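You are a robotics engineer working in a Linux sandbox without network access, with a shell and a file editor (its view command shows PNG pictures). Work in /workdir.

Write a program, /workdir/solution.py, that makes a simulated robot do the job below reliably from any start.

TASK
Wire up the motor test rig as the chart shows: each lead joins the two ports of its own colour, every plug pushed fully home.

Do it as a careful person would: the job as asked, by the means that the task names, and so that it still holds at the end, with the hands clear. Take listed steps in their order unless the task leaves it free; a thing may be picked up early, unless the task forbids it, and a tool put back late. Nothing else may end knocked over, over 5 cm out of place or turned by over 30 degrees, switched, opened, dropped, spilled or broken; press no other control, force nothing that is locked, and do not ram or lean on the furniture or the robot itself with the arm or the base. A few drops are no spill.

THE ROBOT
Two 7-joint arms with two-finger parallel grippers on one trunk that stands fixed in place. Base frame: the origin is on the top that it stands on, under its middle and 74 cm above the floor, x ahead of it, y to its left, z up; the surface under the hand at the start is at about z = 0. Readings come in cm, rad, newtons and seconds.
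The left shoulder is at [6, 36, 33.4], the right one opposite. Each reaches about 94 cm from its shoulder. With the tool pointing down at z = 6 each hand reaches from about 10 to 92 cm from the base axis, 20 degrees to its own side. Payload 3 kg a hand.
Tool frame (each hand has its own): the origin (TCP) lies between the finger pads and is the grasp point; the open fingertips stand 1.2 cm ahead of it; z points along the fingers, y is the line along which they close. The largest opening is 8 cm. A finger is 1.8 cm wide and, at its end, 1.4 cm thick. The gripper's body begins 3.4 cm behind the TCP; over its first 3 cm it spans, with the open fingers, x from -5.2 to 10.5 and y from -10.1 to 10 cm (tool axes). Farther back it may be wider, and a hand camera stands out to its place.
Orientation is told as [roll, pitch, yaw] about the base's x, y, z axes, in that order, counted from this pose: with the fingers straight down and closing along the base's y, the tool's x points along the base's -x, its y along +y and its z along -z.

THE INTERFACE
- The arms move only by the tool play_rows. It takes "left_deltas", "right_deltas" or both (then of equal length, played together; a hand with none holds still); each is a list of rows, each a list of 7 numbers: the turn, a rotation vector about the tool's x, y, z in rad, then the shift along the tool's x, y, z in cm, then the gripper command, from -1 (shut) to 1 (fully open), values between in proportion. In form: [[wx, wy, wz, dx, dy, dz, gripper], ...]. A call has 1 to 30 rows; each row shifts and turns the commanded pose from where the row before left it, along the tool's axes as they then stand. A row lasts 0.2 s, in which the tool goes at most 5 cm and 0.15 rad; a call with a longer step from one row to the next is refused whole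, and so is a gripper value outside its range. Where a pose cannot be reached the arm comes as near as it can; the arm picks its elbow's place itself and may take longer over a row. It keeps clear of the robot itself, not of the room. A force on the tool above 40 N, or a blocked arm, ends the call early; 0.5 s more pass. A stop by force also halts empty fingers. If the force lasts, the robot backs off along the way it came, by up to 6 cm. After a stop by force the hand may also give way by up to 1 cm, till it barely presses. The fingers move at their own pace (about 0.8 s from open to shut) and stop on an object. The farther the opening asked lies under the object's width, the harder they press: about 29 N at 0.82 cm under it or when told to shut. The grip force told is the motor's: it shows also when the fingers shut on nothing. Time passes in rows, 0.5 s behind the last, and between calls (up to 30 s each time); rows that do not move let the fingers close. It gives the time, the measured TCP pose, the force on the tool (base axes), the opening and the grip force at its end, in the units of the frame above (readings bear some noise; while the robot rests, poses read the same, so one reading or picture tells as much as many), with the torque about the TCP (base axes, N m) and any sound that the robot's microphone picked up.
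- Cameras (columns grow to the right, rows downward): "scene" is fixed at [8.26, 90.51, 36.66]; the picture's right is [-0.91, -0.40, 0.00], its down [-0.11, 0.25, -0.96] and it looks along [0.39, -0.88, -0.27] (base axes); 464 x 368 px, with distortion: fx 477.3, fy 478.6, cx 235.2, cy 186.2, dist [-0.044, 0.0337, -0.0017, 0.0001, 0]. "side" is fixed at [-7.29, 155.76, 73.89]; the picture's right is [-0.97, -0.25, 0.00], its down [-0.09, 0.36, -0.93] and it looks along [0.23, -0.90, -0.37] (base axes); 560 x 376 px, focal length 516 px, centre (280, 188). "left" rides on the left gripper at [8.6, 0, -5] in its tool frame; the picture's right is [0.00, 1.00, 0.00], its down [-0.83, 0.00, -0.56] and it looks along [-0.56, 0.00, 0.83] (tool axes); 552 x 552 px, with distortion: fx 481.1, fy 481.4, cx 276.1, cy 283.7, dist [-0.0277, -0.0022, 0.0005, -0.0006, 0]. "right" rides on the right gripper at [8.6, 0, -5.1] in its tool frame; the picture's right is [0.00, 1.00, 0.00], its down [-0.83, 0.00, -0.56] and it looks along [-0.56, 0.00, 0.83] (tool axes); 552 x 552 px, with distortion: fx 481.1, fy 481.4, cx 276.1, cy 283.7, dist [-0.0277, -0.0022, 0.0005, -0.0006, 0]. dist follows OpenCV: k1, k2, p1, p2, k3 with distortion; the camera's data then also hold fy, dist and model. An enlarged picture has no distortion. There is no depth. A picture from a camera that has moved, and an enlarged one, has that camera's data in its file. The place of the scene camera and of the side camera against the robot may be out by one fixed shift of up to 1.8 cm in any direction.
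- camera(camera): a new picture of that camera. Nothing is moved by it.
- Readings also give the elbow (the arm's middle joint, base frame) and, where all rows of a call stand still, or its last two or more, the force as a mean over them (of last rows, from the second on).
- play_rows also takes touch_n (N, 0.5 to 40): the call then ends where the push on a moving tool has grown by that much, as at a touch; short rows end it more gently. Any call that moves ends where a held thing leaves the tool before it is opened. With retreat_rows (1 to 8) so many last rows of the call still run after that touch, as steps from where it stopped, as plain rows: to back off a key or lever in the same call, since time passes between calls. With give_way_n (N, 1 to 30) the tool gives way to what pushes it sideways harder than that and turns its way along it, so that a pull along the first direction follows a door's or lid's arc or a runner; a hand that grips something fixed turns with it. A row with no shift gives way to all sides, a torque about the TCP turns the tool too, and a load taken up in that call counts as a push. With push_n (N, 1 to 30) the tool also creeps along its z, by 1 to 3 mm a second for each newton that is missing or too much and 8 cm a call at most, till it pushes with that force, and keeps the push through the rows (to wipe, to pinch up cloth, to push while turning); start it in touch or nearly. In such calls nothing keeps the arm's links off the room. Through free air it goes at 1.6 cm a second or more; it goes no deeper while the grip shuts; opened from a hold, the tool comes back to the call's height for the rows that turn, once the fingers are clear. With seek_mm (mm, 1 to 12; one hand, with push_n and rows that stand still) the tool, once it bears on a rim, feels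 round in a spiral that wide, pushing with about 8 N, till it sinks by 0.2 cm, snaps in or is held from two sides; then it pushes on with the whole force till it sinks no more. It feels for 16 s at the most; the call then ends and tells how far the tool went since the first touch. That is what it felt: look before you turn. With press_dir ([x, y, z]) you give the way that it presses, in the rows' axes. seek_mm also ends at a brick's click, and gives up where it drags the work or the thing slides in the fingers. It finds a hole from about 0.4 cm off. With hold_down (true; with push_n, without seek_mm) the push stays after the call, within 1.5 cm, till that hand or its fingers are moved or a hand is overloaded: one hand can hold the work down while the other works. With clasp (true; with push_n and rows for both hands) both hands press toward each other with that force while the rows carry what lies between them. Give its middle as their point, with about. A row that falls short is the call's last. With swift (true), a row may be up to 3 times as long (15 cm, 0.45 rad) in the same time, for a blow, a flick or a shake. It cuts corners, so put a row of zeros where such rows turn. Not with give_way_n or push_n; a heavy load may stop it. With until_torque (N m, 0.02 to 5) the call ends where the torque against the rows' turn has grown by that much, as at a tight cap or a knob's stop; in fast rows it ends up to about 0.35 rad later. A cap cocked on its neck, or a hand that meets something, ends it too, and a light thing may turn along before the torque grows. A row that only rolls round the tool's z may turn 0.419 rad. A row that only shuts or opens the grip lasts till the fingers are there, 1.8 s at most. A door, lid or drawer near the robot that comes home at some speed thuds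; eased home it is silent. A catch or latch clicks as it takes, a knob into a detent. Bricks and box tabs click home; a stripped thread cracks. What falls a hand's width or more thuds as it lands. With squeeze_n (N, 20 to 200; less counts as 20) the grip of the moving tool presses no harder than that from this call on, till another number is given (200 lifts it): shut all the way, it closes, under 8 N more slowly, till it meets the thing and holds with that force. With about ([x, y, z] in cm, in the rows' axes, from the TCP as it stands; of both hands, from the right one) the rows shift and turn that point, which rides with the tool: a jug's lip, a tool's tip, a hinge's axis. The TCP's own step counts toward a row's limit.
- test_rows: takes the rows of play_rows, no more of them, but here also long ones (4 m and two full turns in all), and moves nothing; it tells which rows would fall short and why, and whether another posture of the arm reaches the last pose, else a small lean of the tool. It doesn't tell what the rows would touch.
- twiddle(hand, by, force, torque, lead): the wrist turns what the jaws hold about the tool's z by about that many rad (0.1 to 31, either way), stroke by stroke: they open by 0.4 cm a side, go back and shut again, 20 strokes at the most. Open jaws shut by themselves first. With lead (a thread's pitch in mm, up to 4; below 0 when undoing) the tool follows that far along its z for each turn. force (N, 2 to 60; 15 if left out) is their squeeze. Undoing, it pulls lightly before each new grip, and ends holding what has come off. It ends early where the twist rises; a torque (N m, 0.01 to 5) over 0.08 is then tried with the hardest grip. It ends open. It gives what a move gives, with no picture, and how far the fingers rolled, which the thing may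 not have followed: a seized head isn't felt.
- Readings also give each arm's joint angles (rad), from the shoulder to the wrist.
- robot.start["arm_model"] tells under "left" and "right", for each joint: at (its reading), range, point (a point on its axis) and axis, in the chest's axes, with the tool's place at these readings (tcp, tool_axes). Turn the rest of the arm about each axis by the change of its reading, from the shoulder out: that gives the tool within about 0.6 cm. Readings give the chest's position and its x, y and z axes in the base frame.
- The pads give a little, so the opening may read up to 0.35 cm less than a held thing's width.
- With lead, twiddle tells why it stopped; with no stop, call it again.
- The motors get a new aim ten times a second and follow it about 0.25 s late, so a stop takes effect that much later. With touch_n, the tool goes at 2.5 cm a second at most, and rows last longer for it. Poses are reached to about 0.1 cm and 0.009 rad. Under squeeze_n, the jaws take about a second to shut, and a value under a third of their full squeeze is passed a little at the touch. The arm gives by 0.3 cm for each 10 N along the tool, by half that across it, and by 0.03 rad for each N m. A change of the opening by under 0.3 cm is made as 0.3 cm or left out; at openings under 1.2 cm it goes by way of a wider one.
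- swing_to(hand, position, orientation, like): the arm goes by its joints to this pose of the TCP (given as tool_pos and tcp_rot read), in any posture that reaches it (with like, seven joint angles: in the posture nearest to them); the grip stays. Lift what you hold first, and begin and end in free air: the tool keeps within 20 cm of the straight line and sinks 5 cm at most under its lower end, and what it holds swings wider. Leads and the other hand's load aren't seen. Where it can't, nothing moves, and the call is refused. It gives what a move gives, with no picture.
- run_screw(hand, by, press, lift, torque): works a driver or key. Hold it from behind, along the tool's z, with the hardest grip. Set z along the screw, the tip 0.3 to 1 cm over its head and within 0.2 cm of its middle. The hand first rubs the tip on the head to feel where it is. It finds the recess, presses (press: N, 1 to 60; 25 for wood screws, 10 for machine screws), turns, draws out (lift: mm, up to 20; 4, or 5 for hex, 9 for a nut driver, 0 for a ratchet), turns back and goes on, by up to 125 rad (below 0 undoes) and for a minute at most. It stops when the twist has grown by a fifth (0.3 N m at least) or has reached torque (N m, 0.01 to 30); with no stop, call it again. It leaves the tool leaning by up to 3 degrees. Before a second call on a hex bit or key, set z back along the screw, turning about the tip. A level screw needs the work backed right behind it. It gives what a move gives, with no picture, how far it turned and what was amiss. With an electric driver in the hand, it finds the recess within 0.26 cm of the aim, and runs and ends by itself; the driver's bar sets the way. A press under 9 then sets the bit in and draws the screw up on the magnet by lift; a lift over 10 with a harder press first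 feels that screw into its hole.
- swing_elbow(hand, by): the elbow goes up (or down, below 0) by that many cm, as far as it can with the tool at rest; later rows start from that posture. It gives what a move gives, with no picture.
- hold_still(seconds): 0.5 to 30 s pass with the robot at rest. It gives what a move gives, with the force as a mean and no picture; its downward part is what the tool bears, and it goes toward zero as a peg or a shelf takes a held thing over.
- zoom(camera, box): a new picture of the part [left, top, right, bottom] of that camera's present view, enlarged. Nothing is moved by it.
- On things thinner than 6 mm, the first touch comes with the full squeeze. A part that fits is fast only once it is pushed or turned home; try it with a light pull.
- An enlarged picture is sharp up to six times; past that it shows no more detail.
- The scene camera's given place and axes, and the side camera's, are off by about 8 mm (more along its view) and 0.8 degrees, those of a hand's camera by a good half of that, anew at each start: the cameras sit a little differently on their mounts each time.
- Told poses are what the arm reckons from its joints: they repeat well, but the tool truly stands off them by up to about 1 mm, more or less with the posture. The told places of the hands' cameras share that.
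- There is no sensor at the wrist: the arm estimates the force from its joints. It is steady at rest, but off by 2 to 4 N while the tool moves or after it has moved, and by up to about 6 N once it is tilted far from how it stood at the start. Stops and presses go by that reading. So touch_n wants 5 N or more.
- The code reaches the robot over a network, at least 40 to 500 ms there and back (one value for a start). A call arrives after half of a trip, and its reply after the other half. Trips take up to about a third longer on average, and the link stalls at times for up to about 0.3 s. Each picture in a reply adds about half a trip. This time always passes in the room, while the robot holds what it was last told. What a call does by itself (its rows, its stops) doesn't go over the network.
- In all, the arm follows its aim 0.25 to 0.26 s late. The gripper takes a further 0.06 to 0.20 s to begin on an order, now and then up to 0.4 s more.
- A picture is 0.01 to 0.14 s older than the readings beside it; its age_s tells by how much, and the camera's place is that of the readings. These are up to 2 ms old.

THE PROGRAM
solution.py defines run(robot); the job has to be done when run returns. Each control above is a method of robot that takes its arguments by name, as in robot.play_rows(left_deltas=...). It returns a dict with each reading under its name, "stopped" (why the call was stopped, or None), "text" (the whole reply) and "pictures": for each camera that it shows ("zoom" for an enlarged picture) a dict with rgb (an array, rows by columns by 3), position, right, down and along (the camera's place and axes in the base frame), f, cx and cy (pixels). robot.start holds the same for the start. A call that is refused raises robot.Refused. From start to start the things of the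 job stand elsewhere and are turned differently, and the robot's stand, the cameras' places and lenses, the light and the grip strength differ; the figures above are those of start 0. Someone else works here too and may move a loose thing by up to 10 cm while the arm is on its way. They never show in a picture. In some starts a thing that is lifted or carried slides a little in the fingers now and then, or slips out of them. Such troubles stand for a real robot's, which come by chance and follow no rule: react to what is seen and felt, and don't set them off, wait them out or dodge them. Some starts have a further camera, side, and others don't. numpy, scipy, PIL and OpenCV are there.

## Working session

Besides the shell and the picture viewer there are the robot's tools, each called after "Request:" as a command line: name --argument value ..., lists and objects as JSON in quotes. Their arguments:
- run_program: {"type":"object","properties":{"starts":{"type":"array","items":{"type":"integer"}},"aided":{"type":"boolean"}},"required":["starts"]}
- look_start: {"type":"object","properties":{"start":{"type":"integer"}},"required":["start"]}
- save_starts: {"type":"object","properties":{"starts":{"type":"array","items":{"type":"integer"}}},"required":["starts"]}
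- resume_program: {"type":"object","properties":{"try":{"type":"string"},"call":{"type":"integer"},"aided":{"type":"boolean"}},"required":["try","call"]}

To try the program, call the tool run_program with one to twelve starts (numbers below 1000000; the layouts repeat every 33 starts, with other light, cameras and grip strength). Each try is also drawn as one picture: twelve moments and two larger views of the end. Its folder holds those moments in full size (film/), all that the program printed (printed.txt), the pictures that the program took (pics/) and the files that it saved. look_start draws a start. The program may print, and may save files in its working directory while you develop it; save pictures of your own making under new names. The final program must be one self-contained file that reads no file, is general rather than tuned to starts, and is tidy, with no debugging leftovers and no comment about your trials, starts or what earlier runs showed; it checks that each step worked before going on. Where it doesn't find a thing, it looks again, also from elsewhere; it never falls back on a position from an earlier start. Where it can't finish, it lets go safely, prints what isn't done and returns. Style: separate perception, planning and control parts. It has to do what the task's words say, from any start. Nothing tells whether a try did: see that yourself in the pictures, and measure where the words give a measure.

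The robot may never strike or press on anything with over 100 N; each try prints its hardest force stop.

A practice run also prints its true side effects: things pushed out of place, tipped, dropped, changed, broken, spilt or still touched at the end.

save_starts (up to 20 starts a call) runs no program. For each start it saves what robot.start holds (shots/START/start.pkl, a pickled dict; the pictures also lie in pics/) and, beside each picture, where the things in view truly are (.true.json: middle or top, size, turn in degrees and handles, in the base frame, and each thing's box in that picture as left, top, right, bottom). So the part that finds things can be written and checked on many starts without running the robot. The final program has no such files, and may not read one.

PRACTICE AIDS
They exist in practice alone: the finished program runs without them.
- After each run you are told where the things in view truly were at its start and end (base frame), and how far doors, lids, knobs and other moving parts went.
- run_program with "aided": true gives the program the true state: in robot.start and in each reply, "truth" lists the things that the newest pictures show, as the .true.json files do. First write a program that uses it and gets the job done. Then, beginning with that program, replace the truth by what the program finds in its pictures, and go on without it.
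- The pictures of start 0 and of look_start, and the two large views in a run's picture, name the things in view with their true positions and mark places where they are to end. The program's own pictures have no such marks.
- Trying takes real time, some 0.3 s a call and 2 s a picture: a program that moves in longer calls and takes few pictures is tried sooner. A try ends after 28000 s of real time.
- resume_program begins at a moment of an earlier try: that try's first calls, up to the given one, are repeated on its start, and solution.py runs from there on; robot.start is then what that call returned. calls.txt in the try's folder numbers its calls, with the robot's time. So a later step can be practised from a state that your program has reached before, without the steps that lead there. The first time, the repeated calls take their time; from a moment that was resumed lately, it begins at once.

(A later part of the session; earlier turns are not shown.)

```bash
cd /workdir && cat src/g_plans.py
```

```text
CAMERA = make_pose((8.6, 0, -5), np.column_stack([(0, 1, 0), unit((-0.83, 0, -0.56)), unit((-0.56, 0, 0.83))]))
STRAIGHT_DOWN = 34 * DEG        # the tool's pitch at which its camera looks straight down
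FINGERTIP, PAD = 1.2, 1.8
HOVER = 5.0
PICK_OPENING, PINCH_OPENING, TAKE_OPENING, RELEASE_OPENING = 2.0, 3.2, 4.0, 1.7
NECK_OPENING, SHOULDER_GAP = 0.7, 0.25       # fingers at this opening come to rest so far behind a plug's body
ROLLS = np.arange(-180, 180, 15) * DEG
GRIP_DEPTHS = (1.3, 0.72, 0.4)
TWIST_STEP = 7 * DEG
FRONT_GRIP = 0.7                # how much of a plug's body lies between the pads that pick it up

# How far out from the port and how high over its seat the hand goes to lay the free plug down.
LAYING_WAY = ((21, 18), (17, 14), (9, 8), (0, HOVER))
BEARINGS = np.array([flat(angle) for angle in np.arange(0, 360, 10) * DEG])

# An errand brings a plug to a port. Either the lead's other plug is home at the anchor, or layings has
# the cost of laying it down at each bearing from the port. curls has the cost of each bearing for the cable.
Errand = namedtuple("Errand", "shape port anchor_port anchor layings curls")
Pick = namedtuple("Pick", "cost hand way pose hover")
Insertion = namedtuple("Insertion", "cost roll pose hover")
Meeting = namedtuple("Meeting", "cost giving roll hover curl")


def cheapest(costs, count):
    """The indices of the lowest finite costs."""
    order = np.argsort(costs)[:count]
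    return order[np.isfinite(costs[order])]


def viewing_pose(target, distance, yaw, pitch):
    pose = tool_pose((0, 0, 0), yaw, pitch)
    camera = pose @ CAMERA
    return shifted(pose, target - distance * camera[:3, 2] - camera[:3, 3])


def rest_pose(side):
    return tool_pose((37, side * 37, 44), -side * 90 * DEG)


def slanted_poses(side, random, count=50000):
    """Random turns of a tool that points down and toward the other arm."""
    angles = random.uniform((0, 110 * DEG, -np.pi), (np.pi, 165 * DEG, np.pi), (count, 3)) * (-side, 1, 1)
    poses = np.tile(np.eye(4), (count, 1, 1))
    poses[:, :3, :3] = Rotation.from_euler("ZYZ", angles).as_matrix()
    return poses


def inline_hold(shape, depth):
    """A plug that points along the fingers, which reach so deep over its body."""
    return make_pose((0, 0, FINGERTIP + shape.shoulder - depth))


def hand_links(hold, grip):
    """For each roll, where the taker is in the giver's frame as a plug passes from the hold to the grip,
    and the gap between the hands."""
    links = hold @ np.array([turn("z", roll) for roll in ROLLS]) @ inverse(grip)
    giver, taker = hand_balls(PICK_OPENING), hand_balls(TAKE_OPENING)
    return links, ball_gap(giver[None, :, :3], giver[:, 3], apply(links, taker[:, :3]), taker[:, 3], False)


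def bearing_of(directions):
    """The index of the bearing that is nearest to each direction."""
    return (directions @ BEARINGS.T).argmax(-1)


def turning_cost(anchor):
    """The cost of each rad that an arm turns with a lead in its hand."""
    return 0.2 if anchor is None else 0.6


def laying_costs(layings, curl):
    """The cost of each bearing for the free plug if the cable tends to this side."""
    return layings + 4 * np.arccos(np.clip(BEARINGS @ unit(curl * (1, 1, 0)), -1, 1)) ** 2


class SlotSearch:
    """Where to try next for a slot that should take a blade at the mouth's pose, but may lie a little off."""

    def __init__(self, mouth):
        self.mouth = mouth
        steps = np.arange(-0.48, 0.49, 0.04)
        self.offsets = np.array(list(itertools.product(steps, steps, np.arange(-15, 16, 3) * DEG)))
        self.chances = (1 + ((self.offsets / (0.12, 0.12, 4 * DEG)) ** 2).sum(1) / 5) ** -4

    def best(self):
        x, y, twist = self.offsets[self.chances.argmax()]
        return self.mouth @ make_pose((x, y, 0)) @ turn("z", twist)

    def rule_out(self, plug):
        for pose in (plug, self.best()):
            tried = inverse(self.mouth) @ pose
            misses = (self.offsets - (*tried[:2, 3], np.arctan2(tried[1, 0], tried[0, 0]))) / (0.09, 0.08, 7 * DEG)
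            self.chances *= 1 - (0.9 if pose is plug else 0.3) * np.exp(-(misses ** 2).sum(1) ** 2)


class Planner(Router):
    """Chooses grasps, meetings of the hands, and ways to the ports."""

    def __init__(self, start, room, floor):
        super().__init__(start, room)
        self.floor = floor
        self.mishaps = np.zeros((0, 3))
        self.laid = np.zeros((len(PORTS), len(BEARINGS)))       # the cost of laying a lead as it was laid before
        self.slants = {hand: slanted_poses(arm.side, self.random) for hand, arm in self.arms.items()}
        self.rests = {hand: arm.postures(rest_pose(arm.side)[None])[0][0] for hand, arm in self.arms.items()}

    def note_mishap(self, place):
        self.mishaps = np.vstack([self.mishaps, place])

    def note_laying(self, port, out):
        self.laid[port] += 3 * np.maximum(BEARINGS @ out, 0) ** 8

    @contextlib.contextmanager
    def venture(self, place):
        """Note the place if what is done there fails."""
        try:
            yield
        except Trouble:
            self.note_mishap(place)
            raise

    def dislike(self, places):
        """The cost of trying again where a step has failed."""
        gaps = length((places[..., None, :] - self.mishaps)[..., :2])
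        return 3 * np.maximum(1 - gaps / 4, 0).sum(-1)

    def approaches(self, hand, poses, opening, back=0.0, near=None, pull=0.15):
        """For each pose: the posture there, the posture drawn back from it, and their cost."""
        arm = self.arms[hand]
        joints, cost = arm.postures(poses, near, pull)
        hover, reached = arm.follow(joints, backed(poses, back))
        room = np.minimum(self.room_clearance(hand, joints, opening, False), self.room_clearance(hand, hover, opening))
        cost = cost + arm.strain(hover) + 0.3 * np.maximum(2 - room, 0)
        return joints, hover, np.where(reached & (room > 0.3), cost, np.inf)

    def clear_of_partner(self, hand, joints, opening, partner=None):
        partner = self.rests[other(hand)] if partner is None else partner
        return self.arm_clearance(hand, joints, opening, partner[None], 8) > 2.5

    def follows(self, hand, joints, poses):
        """The postures in which the arm passes through the poses, as far as it freely can."""
        arm, postures = self.arms[hand], [joints]
        for pose in poses:
            joints, reached = arm.follow(postures[-1][None], pose)
            if not reached[0] or arm.margins(joints).min() < min(0.2, arm.margins(postures[0]).min() - 0.02):
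                break
            postures.append(joints[0])
        postures = np.array(postures)
        free = (self.room_clearance(hand, postures, 1, False) > 0.3) & self.clear_of_partner(hand, postures, 1)
        return postures[1:][np.cumprod(free[1:]) > 0]

    def lift(self, hand, joints, pose, load, toward=np.zeros(3)):
        """Where to lift a plug to from the pose: the share of the wanted way that the arm can go,
        the tool's pose there, and its posture."""
        end = apply(pose @ load.hold, (0, 0, -load.shape.end))
        if load.anchor is None:
            way = toward + max(Load.HANG + 0.5 - end[2], 0) * UP
        else:
            way = 3 * unit(load.anchor - end) * (1, 1, 0) + max(9 - end[2], 0) * UP
        best, first = (0, pose, joints), shifted(pose, min(way[2], 3) * UP)
        for aside in [np.zeros(3)] + [r * length(way) * flat(a * DEG) for r in (0.2, 0.4) for a in range(0, 360, 45)]:
            poses = [first, *straight(first, shifted(pose, way + aside), 2.5)]
            postures = self.follows(hand, joints, poses)
            share = len(postures) / len(poses) - 0.01 * length(aside)
            if share > best[0]:
                best = (share, poses[len(postures) - 1], postures[-1])
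            if len(postures) == len(poses):
                break
        return best

    def withdrawal(self, hand, joints, pose):
        """Poses that draw the fingers back from a plug and well clear of its cable, as far as the arm can go."""
        way = straight(pose, backed(pose, 11), 1.1)
        return way[:max(len(self.follows(hand, joints, way)), 4)]

    def retreat(self, hand, state):
        """The tool's pose a few cm back or up from where it is, where the arm has the most room."""
        (joints, opening), partner = state[hand], state[other(hand)]
        arm = self.arms[hand]
        pose = arm.poses(joints[None])[0]
        poses = np.array([shifted(backed(pose, back), up * UP) for back, up in ((4, 0), (3, 3), (0, 4), (0, 0))])
        postures, reached = arm.follow(np.tile(joints, (len(poses), 1)), poses)
        room = np.minimum(self.room_clearance(hand, postures, opening),
                          self.arm_clearance(hand, postures, opening, partner[0][None], partner[1]))
        return poses[np.argmax(np.where(reached & (arm.margins(postures).min(1) > 0.05), room, -np.inf))]

    def finger_clearance(self, poses, opening):
        balls = finger_balls(opening)
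        return (self.room.distance(apply(poses, balls[:, :3])) - balls[:, 3]).min(-1)

    # --- picking up --------------------------------------------------------------------------------

    def lowered(self, pose, opening, bite, play):
        """The tool over a thing at the pose's place, with the fingertips at least a bite past it and
        some play left to the room; or None."""
        poses = np.array([backed(pose, FINGERTIP - past) for past in np.arange(0.6, bite, -0.04)])
        free = np.minimum(self.finger_clearance(poses, opening), self.finger_clearance(poses, 1.1)) > play
        return poses[free.argmax()] if free.any() else None

    def front_grasp(self, shape, plug, flip, lean, bank, play=0.1):
        """The tool's pose that has the pads on the plug's front end. It is square to the plug but for
        the lean, which is over 0 toward the cable, and banks about it to keep a finger over an edge."""
        pitch = -np.cos(flip) * (lean + np.arcsin(plug[2, 2]))
        place = apply(plug, (0, 0, -shape.pin - FRONT_GRIP / 2))
        pose = tilted(tool_pose(place, np.arctan2(plug[1, 2], plug[0, 2]) + flip, pitch), bank * plug[:3, 2])
        return self.lowered(pose @ make_pose((-np.cos(flip) * (PAD - FRONT_GRIP) / 2, 0, 0)), PICK_OPENING, -0.05, play)

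    def clutter(self, tools, opening):
        """The cost of what lies under the open fingers: cables give way, but plugs do not."""
        strip = grid((-1, opening / 2 + 0.05), (1.01, opening / 2 + 1.5), 0.2, FINGERTIP).reshape(-1, 3)
        points = apply(tools, np.vstack([strip, strip * (1, -1, 1)]))
        leads, plugs = (self.floor.sample(points, cover).mean(-1) for cover in self.floor.cover())
        return np.where(plugs < 0.15, 20 * leads + 80 * plugs, np.inf)

    def reachable(self, grasps, opening):
        """Picks from (cost, way, pose) of grasps, the best first. Places of repeated failures are left out."""
        poses = np.array([pose for *_, pose in grasps]).reshape(-1, 4, 4)
        dislikes = self.dislike(poses[:, :3, 3])
        fit = (dislikes < 4.5) & (self.hand_clearance(self.room.distance, poses, opening) > 0)
        loops = np.maximum(-self.hand_clearance(self.room.loop_distance, poses, opening), 0)
        costs = np.where(fit, dislikes + self.clutter(poses, opening) + 0.4 * loops, np.inf)
        grasps = ranked((cost + more, way, pose) for (cost, way, pose), more in zip(grasps, costs))[:60]
        picks = []
        for hand in HANDS if grasps else ():
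            joints, hover, strain = self.approaches(hand, np.array([pose for *_, pose in grasps]), opening, HOVER)
            strain[~self.clear_of_partner(hand, joints, opening)] = np.inf
            picks += [Pick(cost + more, hand, way, pose, posture)
                      for (cost, way, pose), posture, more in zip(grasps, hover, strain)]
        return ranked(picks)

    def picks(self, shape, plug):
        """The grasps by the plug's front end that leave room for the other hand, the best first."""
        grasps = []
        for flip, lean in itertools.product((0, np.pi), np.arange(-12, 19, 6) * DEG):
            options = []
            for bank in np.array((0, -8, 8, -16, 16)) * DEG:
                pose = self.front_grasp(shape, plug, flip, lean, bank)
                if pose is not None:
                    bite = FINGERTIP - apply(inverse(pose) @ plug, -(shape.pin + FRONT_GRIP / 2) * UP)[2]
                    options.append((12 * max(0.3 - bite, 0) + 3 * (abs(lean) + abs(bank)), (flip, lean, bank), pose))
            for cost, way, pose in ranked(options)[:2]:
                gaps = hand_links(inverse(pose) @ plug, inline_hold(shape, GRIP_DEPTHS[0]))[1]
                if gaps.max() > 0.7:
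                    grasps.append((cost + np.mean(gaps < 0.8), way, pose))
        return self.reachable(grasps, PICK_OPENING)

    def pinches(self, shape, plug=None):
        """The grasps on or just behind a plug, else anywhere on its lead, the best first.
        Jaws that come in askew turn the lead as they shut."""
        if plug is None:
            spots = [(place + self.room.floor_height(place) * UP, yaw) for place, yaw in self.floor.strands(shape.colour)]
        else:
            spots = [(place, np.arctan2(plug[1, 2], plug[0, 2]))
                     for place in shape.points(plug, *np.arange(shape.pin + 0.7, shape.end + 2, 0.7))]
        grasps = []
        for (place, yaw), flip, skew in itertools.product(spots, (0, np.pi), np.arange(-45, 46, 15) * DEG):
            for pitch in np.array((0, 20, -20)) * DEG:
                pose = self.lowered(tool_pose(place, yaw + flip + skew, pitch), PINCH_OPENING, 0.1, 0.02)
                if pose is not None and self.hand_clearance(self.room.distance, pose[None], PINCH_OPENING)[0] > 0:
                    cramped = max(8 - self.room.distance(place + 9 * UP), 0)
                    grasps.append((2 * abs(skew) + 4 * abs(pitch) + 0.2 * cramped, None, pose))
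                    break
        return self.reachable(grasps, PINCH_OPENING)

    def useful_picks(self, errand, plug, curl):
        """The grasps from which the plug can be brought to its port, the best first."""
        picks, tried = [], set()
        takers = {hand: self.takers_grip(other(hand), errand) for hand in HANDS}
        for pick in self.picks(errand.shape, plug):
            if (pick.hand, pick.way[0]) not in tried and takers[pick.hand]:
                tried.add((pick.hand, pick.way[0]))
                load = Load(errand.shape, inverse(pick.pose) @ plug, errand.anchor, curl @ pick.pose[:3, :3])
                share, _, joints = self.lift(pick.hand, pick.hover, pick.pose, load)
                for meeting in self.meetings(pick.hand, joints, load, errand, *takers[pick.hand], tries=30)[:1]:
                    picks.append(pick._replace(cost=pick.cost + 6 * (1 - share) + meeting.cost))
        return ranked(picks)

    # --- plugging in -------------------------------------------------------------------------------
< truncated lines 279-296 >
...rray([seat @ turn("z", roll) @ inverse(hold) for roll in rolls])
        fingers = self.finger_clearance(poses, RELEASE_OPENING)
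        rolls, poses, fingers = (np.array(column)[fingers > play] for column in (rolls, poses, fingers))
        if not len(poses):
            return []
        joints, hover, cost = self.approaches(hand, poses, RELEASE_OPENING, HOVER, near, turning_cost(errand.anchor))
        cost[~self.clear_of_partner(hand, joints, RELEASE_OPENING)] = np.inf
        cost += np.maximum(0.5 - fingers, 0) + 20 * np.maximum(0.1 - fingers, 0)
        if curl is not None:
            cost += errand.curls[bearing_of(poses[:, :3, :3] @ curl)] + self.winding(hand, near, hover, curl, errand)
        return ranked(map(Insertion, cost, rolls, poses, hover))

    def winding(self, hand, starts, goals, curls, errand):
        """The cost of winding a cable that leads to the anchor round the fingers, on each way between postures."""
        if errand.anchor is None:
            return 0.0
        ways = np.linspace(starts + 0 * goals, goals, 16)
        anchors = apply(inverse(self.arms[hand].poses(ways.reshape(-1, 7))), errand.anchor + 3 * UP)
        angles = np.angle((anchors @ (1, 1j, 0)).reshape(len(ways), -1) / (curls @ (1, 1j, 0)))
        return 1.5 * np.maximum(np.abs(np.unwrap(angles, axis=0)[-1]) - 100 * DEG, 0)

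    def takers_grip(self, hand, errand):
        """The deepest grip that leaves the hand a fair choice of ways to bring the plug home, and those ways."""
        options = []
        for shallowness, depth in enumerate(GRIP_DEPTHS):
            grip = inline_hold(errand.shape, depth)
            insertions = self.insertions(hand, errand, grip, ROLLS, play=0.2)
            if insertions:
                options.append((shallowness ** 2 - np.sqrt(len(insertions)), grip, insertions))
        return ranked(options)[0][1:] if options else None

    def entries(self, errand, load, tool, favoured):
        """Ways to bring a plug over its port, each as shifts from the tool's pose at the seat.

        They come straight down and, to push away a cable that may lie there, from the side by turns."""
        shape, mouth = errand.shape, self.room.port(errand.port) + 2 * UP
        last = (shape.pin + 0.4) * UP
        options = []
        for side in BEARINGS[::3]:
            for rise in (0, 0.6, 1.5):
                poses = np.array([shifted(tool, last + rise * UP + far * side) for far in np.arange(0.5, 3.6, 0.5)])
                plug = self.room.distance(shape.points(poses @ load.hold, 0, shape.pin + 0.3, shape.shoulder - 0.5))
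                if ((plug > (0.35, 0.7, 0.7)).all()
                        and (self.hand_clearance(self.room.distance, poses, 2 * shape.radius) > 0.2).all()):
                    cost = rise - 1.5 - side @ favoured - 0.4 * min(self.room.loop_distance(mouth + 3.5 * side), 2)
                    low = last + rise * UP
                    options.append((cost, side, [3.5 * side + HOVER * UP, 3.5 * side + low, low, last]))
                    break
        while True:
            yield [last]
            if options:
                (_, tried, shifts), *rest = ranked(options)
                options = [(cost + 3 * max(side @ tried, 0) ** 2, side, more) for cost, side, more in rest]
                yield shifts

    def twisting(self, hand, joints, tool, tip):
        """Small turns, in the tool's axes, that twist an upright plug to and fro as far as there is room."""
        pivot, reaches = make_pose(apply(tool, tip)), []
        for step in (TWIST_STEP, -TWIST_STEP):
            poses = np.array([pivot @ turn("z", count * step) @ inverse(pivot) @ tool for count in range(4)])
            room = self.hand_clearance(self.room.distance, poses, 1.1)
            poses = poses[np.cumprod(room > min(room[0] - 0.1, 0.1)) > 0]
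            reaches.append(max(len(self.follows(hand, joints, poses[1:])), 1))
        return np.outer(np.repeat((1, -1, 1), (reaches[0], sum(reaches), reaches[1])), TWIST_STEP * tool[2, :3])

    def standing_grasps(self, shape, port):
        """(cost, hand, grip, insertion) of the ways to take a plug in its port, the best first."""
        errand, options, cable = Errand(shape, port, *[None] * 4), [], self.room.seated.pop(port)
        for hand in HANDS:
            grip, insertions = self.takers_grip(hand, errand) or (None, ())
            options += [(way.cost + 4 * abs(way.pose[:3, 1] @ cable), hand, grip, way) for way in insertions]
        self.room.seated[port] = cable
        return ranked(options)

    # --- handing over ------------------------------------------------------------------------------

    def meetings(self, giver, joints, load, errand, grip, insertions, tries=80):
        """The ways to pass a plug on from the giver in this posture, the best first.

        The taker comes along the plug from behind, with the cable hanging out between its fingers."""
        taker, pull = other(giver), turning_cost(load.anchor)
        now = self.arms[giver].poses(joints[None])[0]
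        cost, gives, takes, rolls, cables = self.meeting_poses(giver, load, grip, (now @ load.hold)[:3, 3])
        outlets = np.sign(np.sum(takes[:, :3, 0] * cables, 1))
        curls = ((gives[:, :3, :3] @ load.curl)[:, None] @ takes[:, :3, :3])[:, 0]
        curls = unit(curls + 0.4 * outlets[:, None] * (1, 0, 0))
        onward = np.array([np.where(np.abs(np.sin(rolls - way.roll)) * load.shape.keyed < 0.01, way.cost, np.inf)
                           + errand.curls[bearing_of(curls @ way.pose[:3, :3].T)]
                           + pull * angle_between(takes, way.pose) for way in insertions])
        cost += 0.5 * (outlets > 0)
        guess = cost + onward.min(0) + pull * angle_between(gives, now)
        best = cheapest(guess, 20 * tries)
        for poses, opening in ((gives[best], PICK_OPENING), (takes[best], TAKE_OPENING)):
            room = self.hand_clearance(self.room.distance, poses, opening)
            loops = self.hand_clearance(self.room.loop_distance, poses, opening)
            for column in (cost, guess):
                column[best] += np.where(room > 0.5, 0.3 * np.maximum(2 - room, 0) + 0.25 * np.maximum(-loops, 0), np.inf)
        best = best[cheapest(guess[best] + self.random.uniform(0, 1, len(best)), tries)]
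        if not len(best):
            return []
        ways = [insertions[i] for i in onward[:, best].argmin(0)]
        giving, _, giving_cost = self.approaches(giver, gives[best], PICK_OPENING, HOVER, joints, pull)
        goals = np.array([way.hover for way in ways])
        taking, hover, taking_cost = self.approaches(taker, takes[best], TAKE_OPENING, HOVER, goals, pull)
        taking_cost += self.winding(taker, taking, goals, curls[best], errand)
        cost = cost[best] + giving_cost + taking_cost + [
            way.cost + errand.curls[bearing_of(way.pose[:3, :3] @ curl)] for way, curl in zip(ways, curls[best])]
        cost[self.arm_clearance(taker, taking, TAKE_OPENING, giving, PICK_OPENING, False) < 0.3] = np.inf
        return ranked(map(Meeting, cost, giving, rolls[best], hover, curls[best]))

    def meeting_poses(self, giver, load, grip, near):
        """Random meetings in which the hands form a V: their cost, the giver's and the taker's poses,
        the taker's roll about the plug, and which way the cable hangs."""
        side = self.arms[giver].side
        links, gaps = hand_links(load.hold, grip)
        choice = self.random.choice(np.flatnonzero(gaps >= min(gaps.max(), 0.8)), len(self.slants[giver]))
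        gives = self.slants[giver]
        pointing = (gives[:, :3, :3] @ links[choice, :3, 2:3])[..., 0]
        fit = (pointing[:, 2] < -0.3) & (side * pointing[:, 1] > -0.1) & (gaps[choice] > 0.4)
        gives, choice = gives[fit], choice[fit]
        plugs = gives @ load.hold
        cost, ends, cables = self.meeting_places(load, plugs[:, :3, 2], near)
        gives = shifted(gives, ends - apply(plugs, (0, 0, -load.shape.end)))
        takes = gives @ links[choice]
        askew = np.abs(np.sum(unit(np.cross(plugs[:, :3, 2], cables)) * takes[:, :3, 0], 1))
        cost += 2 * askew + side * (gives[:, 1, 2] - takes[:, 1, 2]) + 0.6 * np.maximum(2 - gaps[choice], 0)
        fit = np.isfinite(cost) & (askew < 0.6)
        return cost[fit], gives[fit], takes[fit], ROLLS[choice[fit]], cables[fit]

    def meeting_places(self, load, axes, near):
        """Random places for the ends of plugs that point along the axes: their cost, the places,
        and which way the cable hangs."""
        if load.anchor is None:
            ends = self.random.uniform((18, -28, Load.HANG), (42, 28, Load.HANG + 4), axes.shape)
            cables = np.tile(-UP, (len(axes), 1))
            cost = 0.4 * np.maximum(7 - self.room.rig_distance(ends * (1, 1, 0)), 0)
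        else:
            ends = load.anchor + self.random.uniform((-14, -14, 6), (14, 14, 17), axes.shape)
            cables = unit(unit(load.anchor + 3 * UP - ends) - 0.5 * UP)
            span = length(ends - 2 * axes - load.anchor - 5 * UP)
            cost = np.where(span < 14, 0.15 * np.abs(span - 11), np.inf)
        return cost + 0.08 * length(ends - near) + 1.5 * np.maximum(np.sum(axes * cables, 1) - 0.5, 0), ends, cables

    # --- laying the free end down ------------------------------------------------------------------

    def awkwardness(self, colour, places, yaws):
        """How hard a plug would be to take that lay at each place and pointed along its yaw."""
        heights = self.room.floor_height(places)
        tools = np.array([tool_pose(place + 1.5 * flat(yaw) + (height + 1.9) * UP, yaw)
                          for place, yaw, height in zip(places, yaws, heights)])
        rooms = [self.hand_clearance(self.room.distance, tools @ turn("z", flip), PICK_OPENING) for flip in (0, np.pi)]
        return (8 * (np.max(rooms, 0) < 0.3) + 1 * (np.min(rooms, 0) < 0.3) + 2 * heights + self.dislike(places)
                + 6 * self.floor.sample(places, self.floor.crowding(colour))
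                + 0.5 * np.maximum(2 - self.room.loop_distance(places + 3 * UP), 0))

    def layings(self, shape, port):
        """For each bearing from the port, the cost of laying the lead's free plug down there.
        The plug comes to rest some way off that bearing, so the neighbouring ones count too."""
        foot, yaws = self.room.port(port) * (1, 1, 0), np.arctan2(BEARINGS[:, 1], BEARINGS[:, 0])
        costs = np.mean([self.awkwardness(shape.colour, foot + far * BEARINGS, yaws) for far in (9, 11, 13, 15)], 0)
        weights = np.maximum(BEARINGS @ BEARINGS.T - np.cos(45 * DEG), 0)
        track = foot + np.arange(10, 25)[:, None, None] * BEARINGS
        costs = weights @ costs / weights.sum(1) + 2 * self.floor.sample(track, self.floor.crowding(shape.colour)).mean(0)
        return np.where(self.room.distance(track + 1.5 * UP).min(0) > 0.9, costs + self.laid[port], np.inf)

    def lay_downs(self, hand, errand, insertions, curl):
        """Ways to the port that draw the lead's free plug over a bare patch till it lies there, the best
        first. Each is its first posture, its poses, and the insertion that it leads to."""
        options = []
        for way in insertions:
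            costs = laying_costs(errand.layings, way.pose[:3, :3] @ curl)
            options += [(way.cost + cost - costs.min(), out, way) for cost, out in zip(costs, BEARINGS)]
        for _, out, way in ranked(options)[:60]:
            for lean in np.array((0, 20, 40)) * DEG:
                poses = [shifted(tilted(way.pose, np.cross(out, UP) * lean * far / 21), far * out + z * UP)
                         for far, z in LAYING_WAY]
                backward = np.concatenate([straight(b, a, 4) for a, b in zip(poses, poses[1:])][::-1])
                postures = self.follows(hand, way.hover, backward)
                if len(postures) == len(backward):
                    yield postures[-1], poses, way
                    break

    def bare_patches(self, colour, near):
        """Where a loose lead may be laid: the cost, the place of its held part, and the way it is drawn there."""
        places, yaws = grid((8, -36), (48, 37), 2, 0), np.arange(0, 360, 45) * DEG
        costs = np.mean([self.awkwardness(colour, places.reshape(-1, 3), np.full(places[..., 0].size, yaw))
                         for yaw in yaws[::2]], 0).reshape(places.shape[:2])
        costs = np.float32(costs + 0.3 * np.maximum(18 - places[..., 0], 0))
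        patches = []
        for place, yaw in itertools.product(places[1:-1:2, 1:-1:2].reshape(-1, 3), yaws):
            strip = place + apply(turn("z", yaw), grid((-18, -4), (4.1, 4.1), 2, 0).reshape(-1, 3))
            cells = (strip - places[0, 0])[:, 1::-1] / 2
            if (cells >= 0).all() and (cells <= np.array(costs.shape[::-1]) - 1).all():
                patches.append((lookup(costs, cells).mean() + 0.06 * length(place - near), place, flat(yaw)))
        return ranked(patches)

    def patches_around(self, load, near):
        """The same for a plug whose lead is plugged in at its other end."""
        outs = np.tile(BEARINGS, (4, 1))
        places = load.anchor * (1, 1, 0) + np.repeat((10, 12, 14, 16), len(BEARINGS))[:, None] * outs
        yaws = np.arctan2(outs[:, 1], outs[:, 0])
        costs = np.mean([self.awkwardness(load.shape.colour, places + off, yaws) for off in ring(2.5, 6)], 0)
        free = np.min([self.room.distance(places + far * outs + 1.5 * UP) for far in (-2, 0, 2)], 0) > 0.9
        return ranked(zip(np.where(free, costs + 0.15 * length(places - near), np.inf), places, outs))

    def set_downs(self, hand, joints, load):
        """Ways to put a held lead on the table, the best first: each its first posture and its poses."""
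        near = self.arms[hand].poses(joints[None])[0, :3, 3] * (1, 1, 0)
        if load.anchor is None:
            patches, run, drop = self.bare_patches(load.shape.colour, near), 16, Load.HANG
        else:
            patches, run, drop = self.patches_around(load, near), 2, 6
        for _, place, out in patches[:12]:
            height = self.room.floor_height(place) + max(FINGERTIP, load.hold[2, 3]) + 0.5
            poses = np.array([tool_pose(height * UP, yaw) for yaw in np.arange(0, 360, 30) * DEG])
            poses = shifted(poses, place - load.shape.centre(poses @ load.hold) * (1, 1, 0))
            low, _, cost = self.approaches(hand, poses, 6, HOVER, joints, turning_cost(load.anchor))
            cost -= 2 * (poses @ load.hold)[:, :3, 2] @ out
            for _, posture, pose in ranked(zip(cost, low, poses))[:3]:
                way = [shifted(pose, drop * UP - run * out), shifted(pose, 2 * UP - out), pose]
                backward = np.concatenate([straight(way[2], way[1], 4), straight(way[1], way[0], 4)])
                postures = self.follows(hand, posture, backward)
                if len(postures) == len(backward):
                    yield postures[-1], way
                    break
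```

```bash
cd /workdir && sed -n 276,298p src/g_plans.py && cat src/h1_hands.py src/h2_eyes.py src/b_things.py src/f_room.py
```

```text
        return ranked(picks)

    # --- plugging in -------------------------------------------------------------------------------

    def errand(self, shape, port, anchor_port):
        """The cable should keep off the open ports, and tend to where the lead's other plug is to be."""
        place, anchor = self.room.port(port), None if anchor_port is None else self.room.port(anchor_port)
        roots = np.array([place] if anchor is None else [place, (place + anchor) / 2])
        cables = (roots[:, None, None] + np.arange(2, 8)[:, None, None] * BEARINGS).reshape(-1, len(BEARINGS), 3)
        curls = sum(np.maximum(1 - length((cables - self.room.port(index))[..., :2]).min(0) / 3, 0)
                    for index in range(len(PORTS)) if index != port and index not in self.room.seated)
        if anchor is not None:
            return Errand(shape, port, anchor_port, anchor, None, curls + np.maximum(BEARINGS @ unit(place - anchor), 0))
        layings = self.layings(shape, port)
        curls = curls + np.array([laying_costs(layings, curl).min() for curl in BEARINGS])
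        return Errand(shape, port, None, None, layings, curls)

    def insertions(self, hand, errand, hold, rolls, near=None, curl=None, play=-0.15):
        """The ways to push a held plug home that leave the fingers so much play, the best first."""
        seat = seated_pose(self.room.rig, errand.port, errand.shape)
        poses = np.array([seat @ turn("z", roll) @ inverse(hold) for roll in rolls])
        fingers = self.finger_clearance(poses, RELEASE_OPENING)
        rolls, poses, fingers = (np.array(column)[fingers > play] for column in (rolls, poses, fingers))
# =============================================================================
# Control
# =============================================================================

ARM_GIVE = np.array([0.015, 0.015, 0.03])       # cm for each newton on a tool that points down


class Hands:
    """The robot's calls, with its latest readings and the hands' commanded openings."""

    def __init__(self, robot):
        self.robot = robot
        self.reading = robot.start
        self.opening = {hand: 8.0 for hand in HANDS}
        self.pops = 0           # how often a plug was heard to come out

    def call(self, tool, **arguments):
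        self.reading = getattr(self.robot, tool)(**arguments)
        self.pops += self.heard("pop")

    def pose(self, hand):
        roll, pitch, yaw = self.reading[hand + "_tcp_rot"]
        return tool_pose(self.reading[hand + "_tool_pos"], yaw, pitch, roll)

    def joints(self, hand):
        return np.array(self.reading[hand + "_joint angles"])

    def width(self, hand):
        return self.reading[hand + "_grip_width"]

    def force(self, hand):
        return np.array(self.reading[hand + "_ft_force"])

    def state(self):
        return {hand: (self.joints(hand), self.width(hand)) for hand in HANDS}

    def heard(self, sound):
        return any(line.startswith("heard") and sound in line for line in self.reading["text"].splitlines())

    def play(self, hand, poses, **options):
        """Lead the tool through the poses; tells why it was stopped, if it was."""
        steps = inverse(np.concatenate([self.pose(hand)[None], poses[:-1]])) @ poses
        rows = np.column_stack([Rotation.from_matrix(steps[:, :3, :3]).as_rotvec(), steps[:, :3, 3],
                                np.full(len(steps), self.opening[hand] / 4 - 1)])
        rows[:, :6] = rows[:, :6].round(6)
        for first in range(0, len(rows), 30):
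            self.call("play_rows", **{hand + "_deltas": rows[first:first + 30].tolist()}, **options)
            if self.reading["stopped"]:
                break
        return self.reading["stopped"]

    def slide(self, hand, goal, step=2.5):
        self.trace(hand, [goal], step)

    def trace(self, hand, corners, step):
        """Go straight from corner to corner; the last has to be reached."""
        legs = [straight(a, b, step) for a, b in zip([self.pose(hand), *corners], corners)]
        stopped, goal = self.play(hand, np.concatenate(legs)), corners[-1]
        if stopped or length((self.pose(hand) - goal)[:3, 3]) > 0.6 or angle_between(self.pose(hand), goal) > 0.06:
            raise Trouble(f"the {hand} hand did not get there ({stopped or 'out of reach'})")

    def shift(self, hand, by, step=2.5):
        self.slide(hand, shifted(self.pose(hand), by), step)

    def stand(self, hand, rows=1, **options):
        return self.play(hand, np.array([self.pose(hand)] * rows), **options)

    def fingers(self, hand, opening):
        if opening != self.opening[hand] or abs(opening - self.width(hand)) > 0.3:
            self.opening[hand] = opening
            self.stand(hand)

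    def press(self, hand, force, **options):
        """Push straight down till the force is reached; tells whether a plug snapped in."""
        self.stand(hand, 2, push_n=force, press_dir=(-self.pose(hand)[2, :3]).tolist(), **options)
        return self.heard("snap")

    def relax(self, hand):
        """Give way to the force on the tool, by as much as the arm has been bent by it."""
        self.play(hand, shifted(self.pose(hand), self.force(hand) * ARM_GIVE)[None])

    def touch(self, hand, goal, force, step):
        """Go slowly toward the goal till the hand meets something."""
        self.play(hand, straight(self.pose(hand), goal, step), touch_n=force)

    def rock(self, hand, force, spins, pivot):
        """Keep pushing while the tool makes small turns about a point in its frame; tells whether a plug snapped in."""
        rows = [[*spin, 0, 0, 0, self.opening[hand] / 4 - 1] for spin in np.vstack([spins, np.zeros((3, 3))]).tolist()]
        self.call("play_rows", **{hand + "_deltas": rows}, push_n=force, about=pivot.tolist())
        return self.heard("snap")

    def swing(self, hand, arm, joints):
        """Go to the posture by the joints; where the robot declines that, lead the tool along the same way."""
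        poses = arm.poses(joint_line(self.joints(hand), joints))
        try:
            self.call("swing_to", hand=hand, position=poses[-1, :3, 3].tolist(), like=joints.tolist(),
                      orientation=Rotation.from_matrix(poses[-1, :3, :3] @ TOOL_DOWN).as_euler("xyz").tolist())
        except self.robot.Refused:
            self.trace(hand, poses[1:], 3)
        if self.reading["stopped"]:
            raise Trouble(f"the {hand} arm was stopped ({self.reading['stopped']})")

    def picture(self, hand):
        return self.robot.camera(camera=hand)["pictures"][hand]

    def enlarged(self, hand, box):
        return self.robot.zoom(camera=hand, box=[int(round(v)) for v in box])["pictures"]["zoom"]
class Eyes:
    """The hands' cameras, with what is known of their mounts and colours."""

    def __init__(self, hands, arms):
        self.hands, self.arms = hands, arms
        self.lenses = {hand: View(hands.reading["pictures"][hand]) for hand in HANDS}
        self.fittings = {hand: inverse(hands.pose(hand)) @ self.lenses[hand].told for hand in HANDS}
        self.mounts = {hand: np.eye(4) for hand in HANDS}
        self.palettes = dict.fromkeys(HANDS)

    def robot_balls(self, hand):
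        """The hand's fingers and the other arm, which its camera may see."""
        partner, fingers = other(hand), finger_balls(self.hands.width(hand))
        centres, radii = self.arms[partner].balls(self.hands.joints(partner)[None], self.hands.width(partner))
        return np.vstack([centres[0], apply(self.hands.pose(hand), fingers[:, :3])]), np.r_[radii, fingers[:, 3]]

    def view(self, hand):
        return View(self.hands.picture(hand), self.mounts[hand], self.robot_balls(hand), self.palettes[hand])

    def close_view(self, hand, point, size):
        """An enlarged picture of a region `size` wide around the point."""
        lens = self.lenses[hand]
        lens.pose = self.hands.pose(hand) @ self.fittings[hand] @ self.mounts[hand]
        bounds = np.array(lens.image.shape[1::-1])
        half = np.clip(lens.scale(point) * size / 2, bounds[0] / 12, bounds.min() / 2)
        middle = np.clip(lens.project(point), half, bounds - half)
        picture = self.hands.enlarged(hand, np.r_[middle - half, middle + half])
        return View(picture, self.mounts[hand], self.robot_balls(hand), self.palettes[hand])

    def grip_view(self, hand, holder, point, size):
        """A close view of what the holder has in its fingers; the point and the view are in that tool's frame."""
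        tool = self.hands.pose(holder)
        view = self.close_view(hand, apply(tool, point), size)
        view.pose = inverse(tool) @ view.pose
        return view
# =============================================================================
# The things of the job
# =============================================================================

CABLE_LENGTH = 22.0
DISC_RADIUS = 1.07
BLADE_WIDTH, BLADE_THICKNESS = 0.8, 0.25
COLOURS = ("white", "orange", "blue", "yellow", "black", "red")

# The ports' usual colours and their places on the rig, whose origin lies on the table.
PORTS = [("blue", (2.82, -5.94, 2.65)), ("yellow", (0, -5.94, 2.65)), ("orange", (-2.82, -5.94, 2.65)),
         ("blue", (2.82, 0, 2.65)), ("yellow", (0, 0, 2.65)), ("orange", (-2.82, 0, 2.65)),
         ("black", (2.11, 6.65, 2.65)), ("red", (-1.52, 6.65, 2.65)), ("white", (-4.84, 3.33, 2.65)),
         ("white", (-10.37, 3.02, 2.15)), ("red", (-8.57, 12.88, 2.96)), ("black", (-8.57, 15.29, 2.96))]
PORT_PLACES = np.array([place for _, place in PORTS])

# Low and high corners of the rig's parts.
RIG_PLATE = ((-12.7, -12.2, 0), (5.2, 17.8, 0.5))
RIG_PARTS = [((-4.2, -7.2, 0), (4.2, -4.7, 2.65)),      # motor terminals
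             ((-3.0, -11.4, 0), (4.1, -7.2, 4.1)),      # motor
             ((-3.2, -11.8, 0), (-2.7, -7.2, 4.5)),     # its mount
             ((-4.7, -10.2, 1.6), (-3.2, -8.5, 3.3)),   # its pinion
             ((-4.3, -1.2, 0), (4.2, 7.9, 2.65)),       # controller
             ((-5.9, 1.5, 0), (-4.2, 5.1, 2.65)),       # its signal socket
             ((-2.4, 1.5, 0), (3.8, 5.2, 3.25)),        # its heat sink
             ((-11.6, 1.8, 0), (-8.9, 6.1, 2.15)),      # receiver
             ((-10.4, 11.6, 0), (3.9, 16.7, 3.1))]      # battery

CHART_WIDTH, CHART_HEIGHT, CHART_DEPTH, CHART_LEAN = 42.0, 26.5, 19.5, 25 * DEG


class PlugShape:
    """A plug's measures back from its tip. Its frame lies at the tip, with z along the pin
    and x along the wide side of a flat blade."""

    def __init__(self, colour):
        self.colour, self.keyed = colour, colour == "white"
        self.pin_colour = "black" if self.keyed else "brass"
        self.pin, self.radius = (0.92, 0.6) if self.keyed else (1.38, 0.55)
        self.pin_radius = 0.125 if self.keyed else 0.2
        self.shoulder = self.pin + 2.47
        self.middle = (self.pin + self.shoulder) / 2
        self.neck = self.shoulder + 0.43
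        self.end = self.neck + 0.43

    @staticmethod
    def points(poses, *behind):
        return apply(poses, [(0, 0, -s) for s in behind])

    def centre(self, poses):
        return apply(poses, (0, 0, -self.middle))

    def nudge(self, values):
        """A shift along the plug's x, y and z, and a turn about x, y and maybe z through the body's middle."""
        middle = make_pose((0, 0, -self.middle))
        return middle @ small_pose(np.r_[values, 0][:6]) @ inverse(middle)


def seated_pose(rig, port, shape):
    """A plug that is home in the port, its blade along the rig's y."""
    return rig @ make_pose(PORT_PLACES[port] - shape.pin * UP, np.array([(0, 1, 0), (1, 0, 0), (0, 0, -1)]))
class Room:
    """What stands around the hands. Distances have each thing's safety margin taken off."""

    def __init__(self):
        self.rig = None
        self.chart = None
        self.seated = {}        # the ports that hold a plug: the direction in which its cable leaves
        self.pairs = []         # the pairs of ports that a lead is to join

    def chart_distance(self, points):
        if self.chart is None:
            x, side, z = points[..., 0] - 45, -np.inf, points[..., 2]
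        else:
            x, y, z = np.moveaxis(apply(inverse(self.chart), points), -1, 0)
            side = np.abs(y) - CHART_WIDTH / 2
        face = z * np.sin(CHART_LEAN) - x * np.cos(CHART_LEAN)
        outside = np.stack(np.broadcast_arrays(face, side, z - CHART_HEIGHT), -1)
        return length(np.maximum(outside, 0)) + np.minimum(outside.max(-1), 0) - 1.0

    def rig_distance(self, points):
        if self.rig is None:
            return points[..., 2] - 6
        local = apply(inverse(self.rig), points)
        distances = [box_distance(local, *box) for box in [RIG_PLATE] + RIG_PARTS]
        distances += [box_distance(local, port, port + 3.0 * UP) - 0.6 for port in PORT_PLACES[list(self.seated)]]
        return np.min(distances, 0)

    def port(self, index):
        return apply(self.rig, PORT_PLACES[index])

    def loop_distance(self, points):
        """The distance from where the plugged leads may stand; they yield, but are best kept away from."""
        distances = [np.full(points.shape[:-1], 99.0)]
        for ports in (ports for ports in self.pairs if set(ports) <= set(self.seated)):
            corners = np.array([self.port(port) + far * self.seated[port] for port in ports for far in (0, 6)])
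            distances.append(box_distance(points, corners.min(0), corners.max(0) + 5 * UP) - 2)
        return np.min(distances, 0)

    @staticmethod
    def fixed_distance(points):
        """The table, the robot's stand and the bounds of the work space."""
        x, y, z = np.moveaxis(points, -1, 0)
        mirrored = np.stack([x, np.abs(y), z], -1)
        return np.min([z, y + 53, 74 - x,
                       box_distance(points, (-20, -2, 0), (2, 2, 12)) - 3.8,
                       box_distance(points, (-30, 0, 0), (-3, 0, 100)) - 6.5,
                       box_distance(mirrored, (-5, 36, 0), (6, 36, 8)) - 10.5,
                       box_distance(mirrored, (6, 36, 0), (6, 36, 30)) - 10.1,
                       length(mirrored - (6, 36, 33)) - 14.0,
                       box_distance(points, (14, 41, 0), (80, 80, 3.5)),
                       box_distance(points, (14, 52, 0), (80, 80, 14)),
                       box_distance(points, (47, 41, 0), (80, 80, 27))], 0)

    def distance(self, points):
        return np.min([self.fixed_distance(points), self.chart_distance(points), self.rig_distance(points)], 0)

    def floor_height(self, points):
        """The height of the table or of the rig's plate under the points."""
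        return RIG_PLATE[1][2] * (box_distance(apply(inverse(self.rig), points) * (1, 1, 0), *RIG_PLATE) < 0.02)

    def in_sight(self, points, eye):
        """Whether nothing stands on the points or between them and the eye."""
        rays = unit(eye - points)
        return np.min([self.distance(points + d * rays) for d in np.arange(0, 5, 0.7)], 0) > -0.1


class Load:
    """A plug in a hand. Its lead either hangs free or ends in a port, the anchor."""

    HANG = 25.0
    TETHER = CABLE_LENGTH - 4.5

    def __init__(self, shape, hold, anchor=None, curl=np.zeros(3)):
        self.shape, self.hold, self.anchor = shape, hold, anchor
        self.curl = curl        # the side to which the cable tends, in the tool's axes

    def leeway(self, room, poses):
        """How far the hand may still go before the plug strikes, the cable pulls, or its free end catches."""
        tip, end = np.moveaxis(self.shape.points(poses @ self.hold, 0, self.shape.end), 1, 0)
        rows = [room.distance(tip) - 2, room.loop_distance(tip)]
        if self.anchor is not None:
            return rows + [self.TETHER - length(end - self.anchor - 3.3 * UP)]
        foot = end - 21 * UP
        return rows + [end[:, 2] - self.HANG,
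                       np.min([room.rig_distance(foot), room.loop_distance(foot), room.chart_distance(foot)], 0) - 3]


class Router:
    """Checks postures against the room and the other arm, and finds ways between them."""

    ROOMY = 1.5

    def __init__(self, start, room):
        self.arms = {hand: Arm(start, hand) for hand in HANDS}
        self.room = room
        self.random = np.random.default_rng(0)

    def room_clearance(self, hand, joints, opening, fingers=True):
        centres, radii = self.arms[hand].balls(joints, opening)
        return (self.room.distance(centres) - radii)[:, 0 if fingers else FINGER_BALLS:-1].min(1)

    @staticmethod
    def hand_clearance(distance, poses, opening):
        balls = hand_balls(opening)
        return (distance(apply(poses, balls[:, :3])) - balls[:, 3]).min(-1)

    def arm_clearance(self, hand, joints, opening, partner_joints, partner_opening, fingers=True):
        return ball_gap(*self.arms[hand].balls(joints, opening),
                        *self.arms[other(hand)].balls(partner_joints, partner_opening), fingers)

    def route(self, hand, state, goal, load=None):
        """Postures on a free way from the arm's state to the goal posture, or None.

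        state gives each hand's (joints, opening)."""
        arm = self.arms[hand]
        (start, opening), (partner, partner_opening) = state[hand], state[other(hand)]

        def measures(joints):
            poses, points, _ = arm.frames(joints)
            return np.array([self.room_clearance(hand, joints, opening) - self.ROOMY,
                             self.arm_clearance(hand, joints, opening, partner[None], partner_opening) - 2.5,
                             10 * (arm.margins(joints).min(1) - 0.12),
                             points[:, 3, 1] * arm.side - 12,
                             self.hand_clearance(self.room.loop_distance, poses, opening),
                             *(load.leeway(self.room, poses) if load else ())])

        floor = np.minimum(measures(np.array([start, goal])).min(1) - 0.15, 0)

        def faults(joints, spare=0.0):
            return length(np.maximum(floor[:, None] + spare - measures(joints), 0).T)

        ways = [joint_line(start, goal)]
        while faults(ways[-1][::4]).any() or faults(ways[-1]).any():
            if len(ways) == 40:
                ways.sort(key=lambda way: faults(way[::3]).sum())
                eased = (way for trial in ways[:4] if (way := self.eased(trial, faults)) is not None)
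                return next((self.corners(arm, way, faults) for way in eased), None)
            ways.append(self.trial_way(arm, start, goal, min(len(ways) / 20, 1.0)))
        return self.corners(arm, ways[-1], faults)

    @staticmethod
    def eased(way, faults):
        """The way bent, step by step, till it has no faults; or None."""
        share = np.linspace(0, 1, len(way))
        spare = np.tile(1.2 * np.sqrt(share * (1 - share)), 8)
        for round_ in range(30):
            probes = way + 0.01 * np.eye(8, 7, -1)[:, None]
            levels = faults(probes.reshape(-1, 7), spare).reshape(8, -1)
            slopes = (levels[1:] - levels[0]).T / 0.01
            moves = -slopes * (levels[0] / ((slopes ** 2).sum(1) + 9))[:, None]
            blend = np.exp(-((share[:, None] - share) / (0.1 + 0.1 * (round_ % 2))) ** 2) * (levels[0] + 0.01)
            moves = blend @ moves / blend.sum(1, keepdims=True) * np.minimum(8 * share * (1 - share), 1)[:, None]
            way = way + moves / max(1, np.abs(moves).max() / 0.15)
            way[1:-1] = (way[:-2] + 6 * way[1:-1] + way[2:]) / 8
            run = np.r_[0, np.cumsum(length(np.diff(way, axis=0)))]
            way = np.column_stack([np.interp(share * run[-1], run, joint) for joint in way.T])
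            if not faults(way).any():
                return way
        return None

    def trial_way(self, arm, start, goal, spread):
        """A way on which the tool keeps to a straight line but for a random bulge."""
        joints = joint_line(start, goal)
        share = np.linspace(0, 1, len(joints))[:, None]
        bulge = np.sin(np.pi * share) ** self.random.uniform(0.6, 1)
        ends = arm.poses(np.array([start, goal]))[:, :3, 3]
        detour = self.random.normal((-3, 3 * arm.side, 5), 7) * spread * self.random.uniform()
        places = ends[0] + share * (ends[1] - ends[0]) + bulge * detour
        inner = (joints + bulge * self.random.normal(0, 0.5 * spread, 7))[1:-1]
        for _ in range(4):
            goals = arm.poses(inner)
            goals[:, :3, 3] = places[1:-1]
            inner = arm.step(inner, goals, turning=0.15)[0]
        return np.vstack([start, inner, goal])

    @staticmethod
    def corners(arm, way, faults):
        """As few postures of the way as keep each swing between them short and free."""
        corners, at = [], 0
        while at < len(way) - 1:
            to = len(way) - 1
            while to > at + 1:
                if np.abs(way[to] - way[at]).max() < 1.3:
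                    line = joint_line(way[at], way[to])
                    heights = arm.poses(line)[:, 2, 3]
                    if heights.min() > min(heights[0], heights[-1]) - 3 and not faults(line).any():
                        break
                to = at + max(1, (to - at) * 4 // 5)
            corners.append(way[to])
            at = to
        return corners


def joint_line(start, goal):
    return np.linspace(start, goal, int(np.clip(np.abs(goal - start).max() / 0.04, 12, 70)))
```

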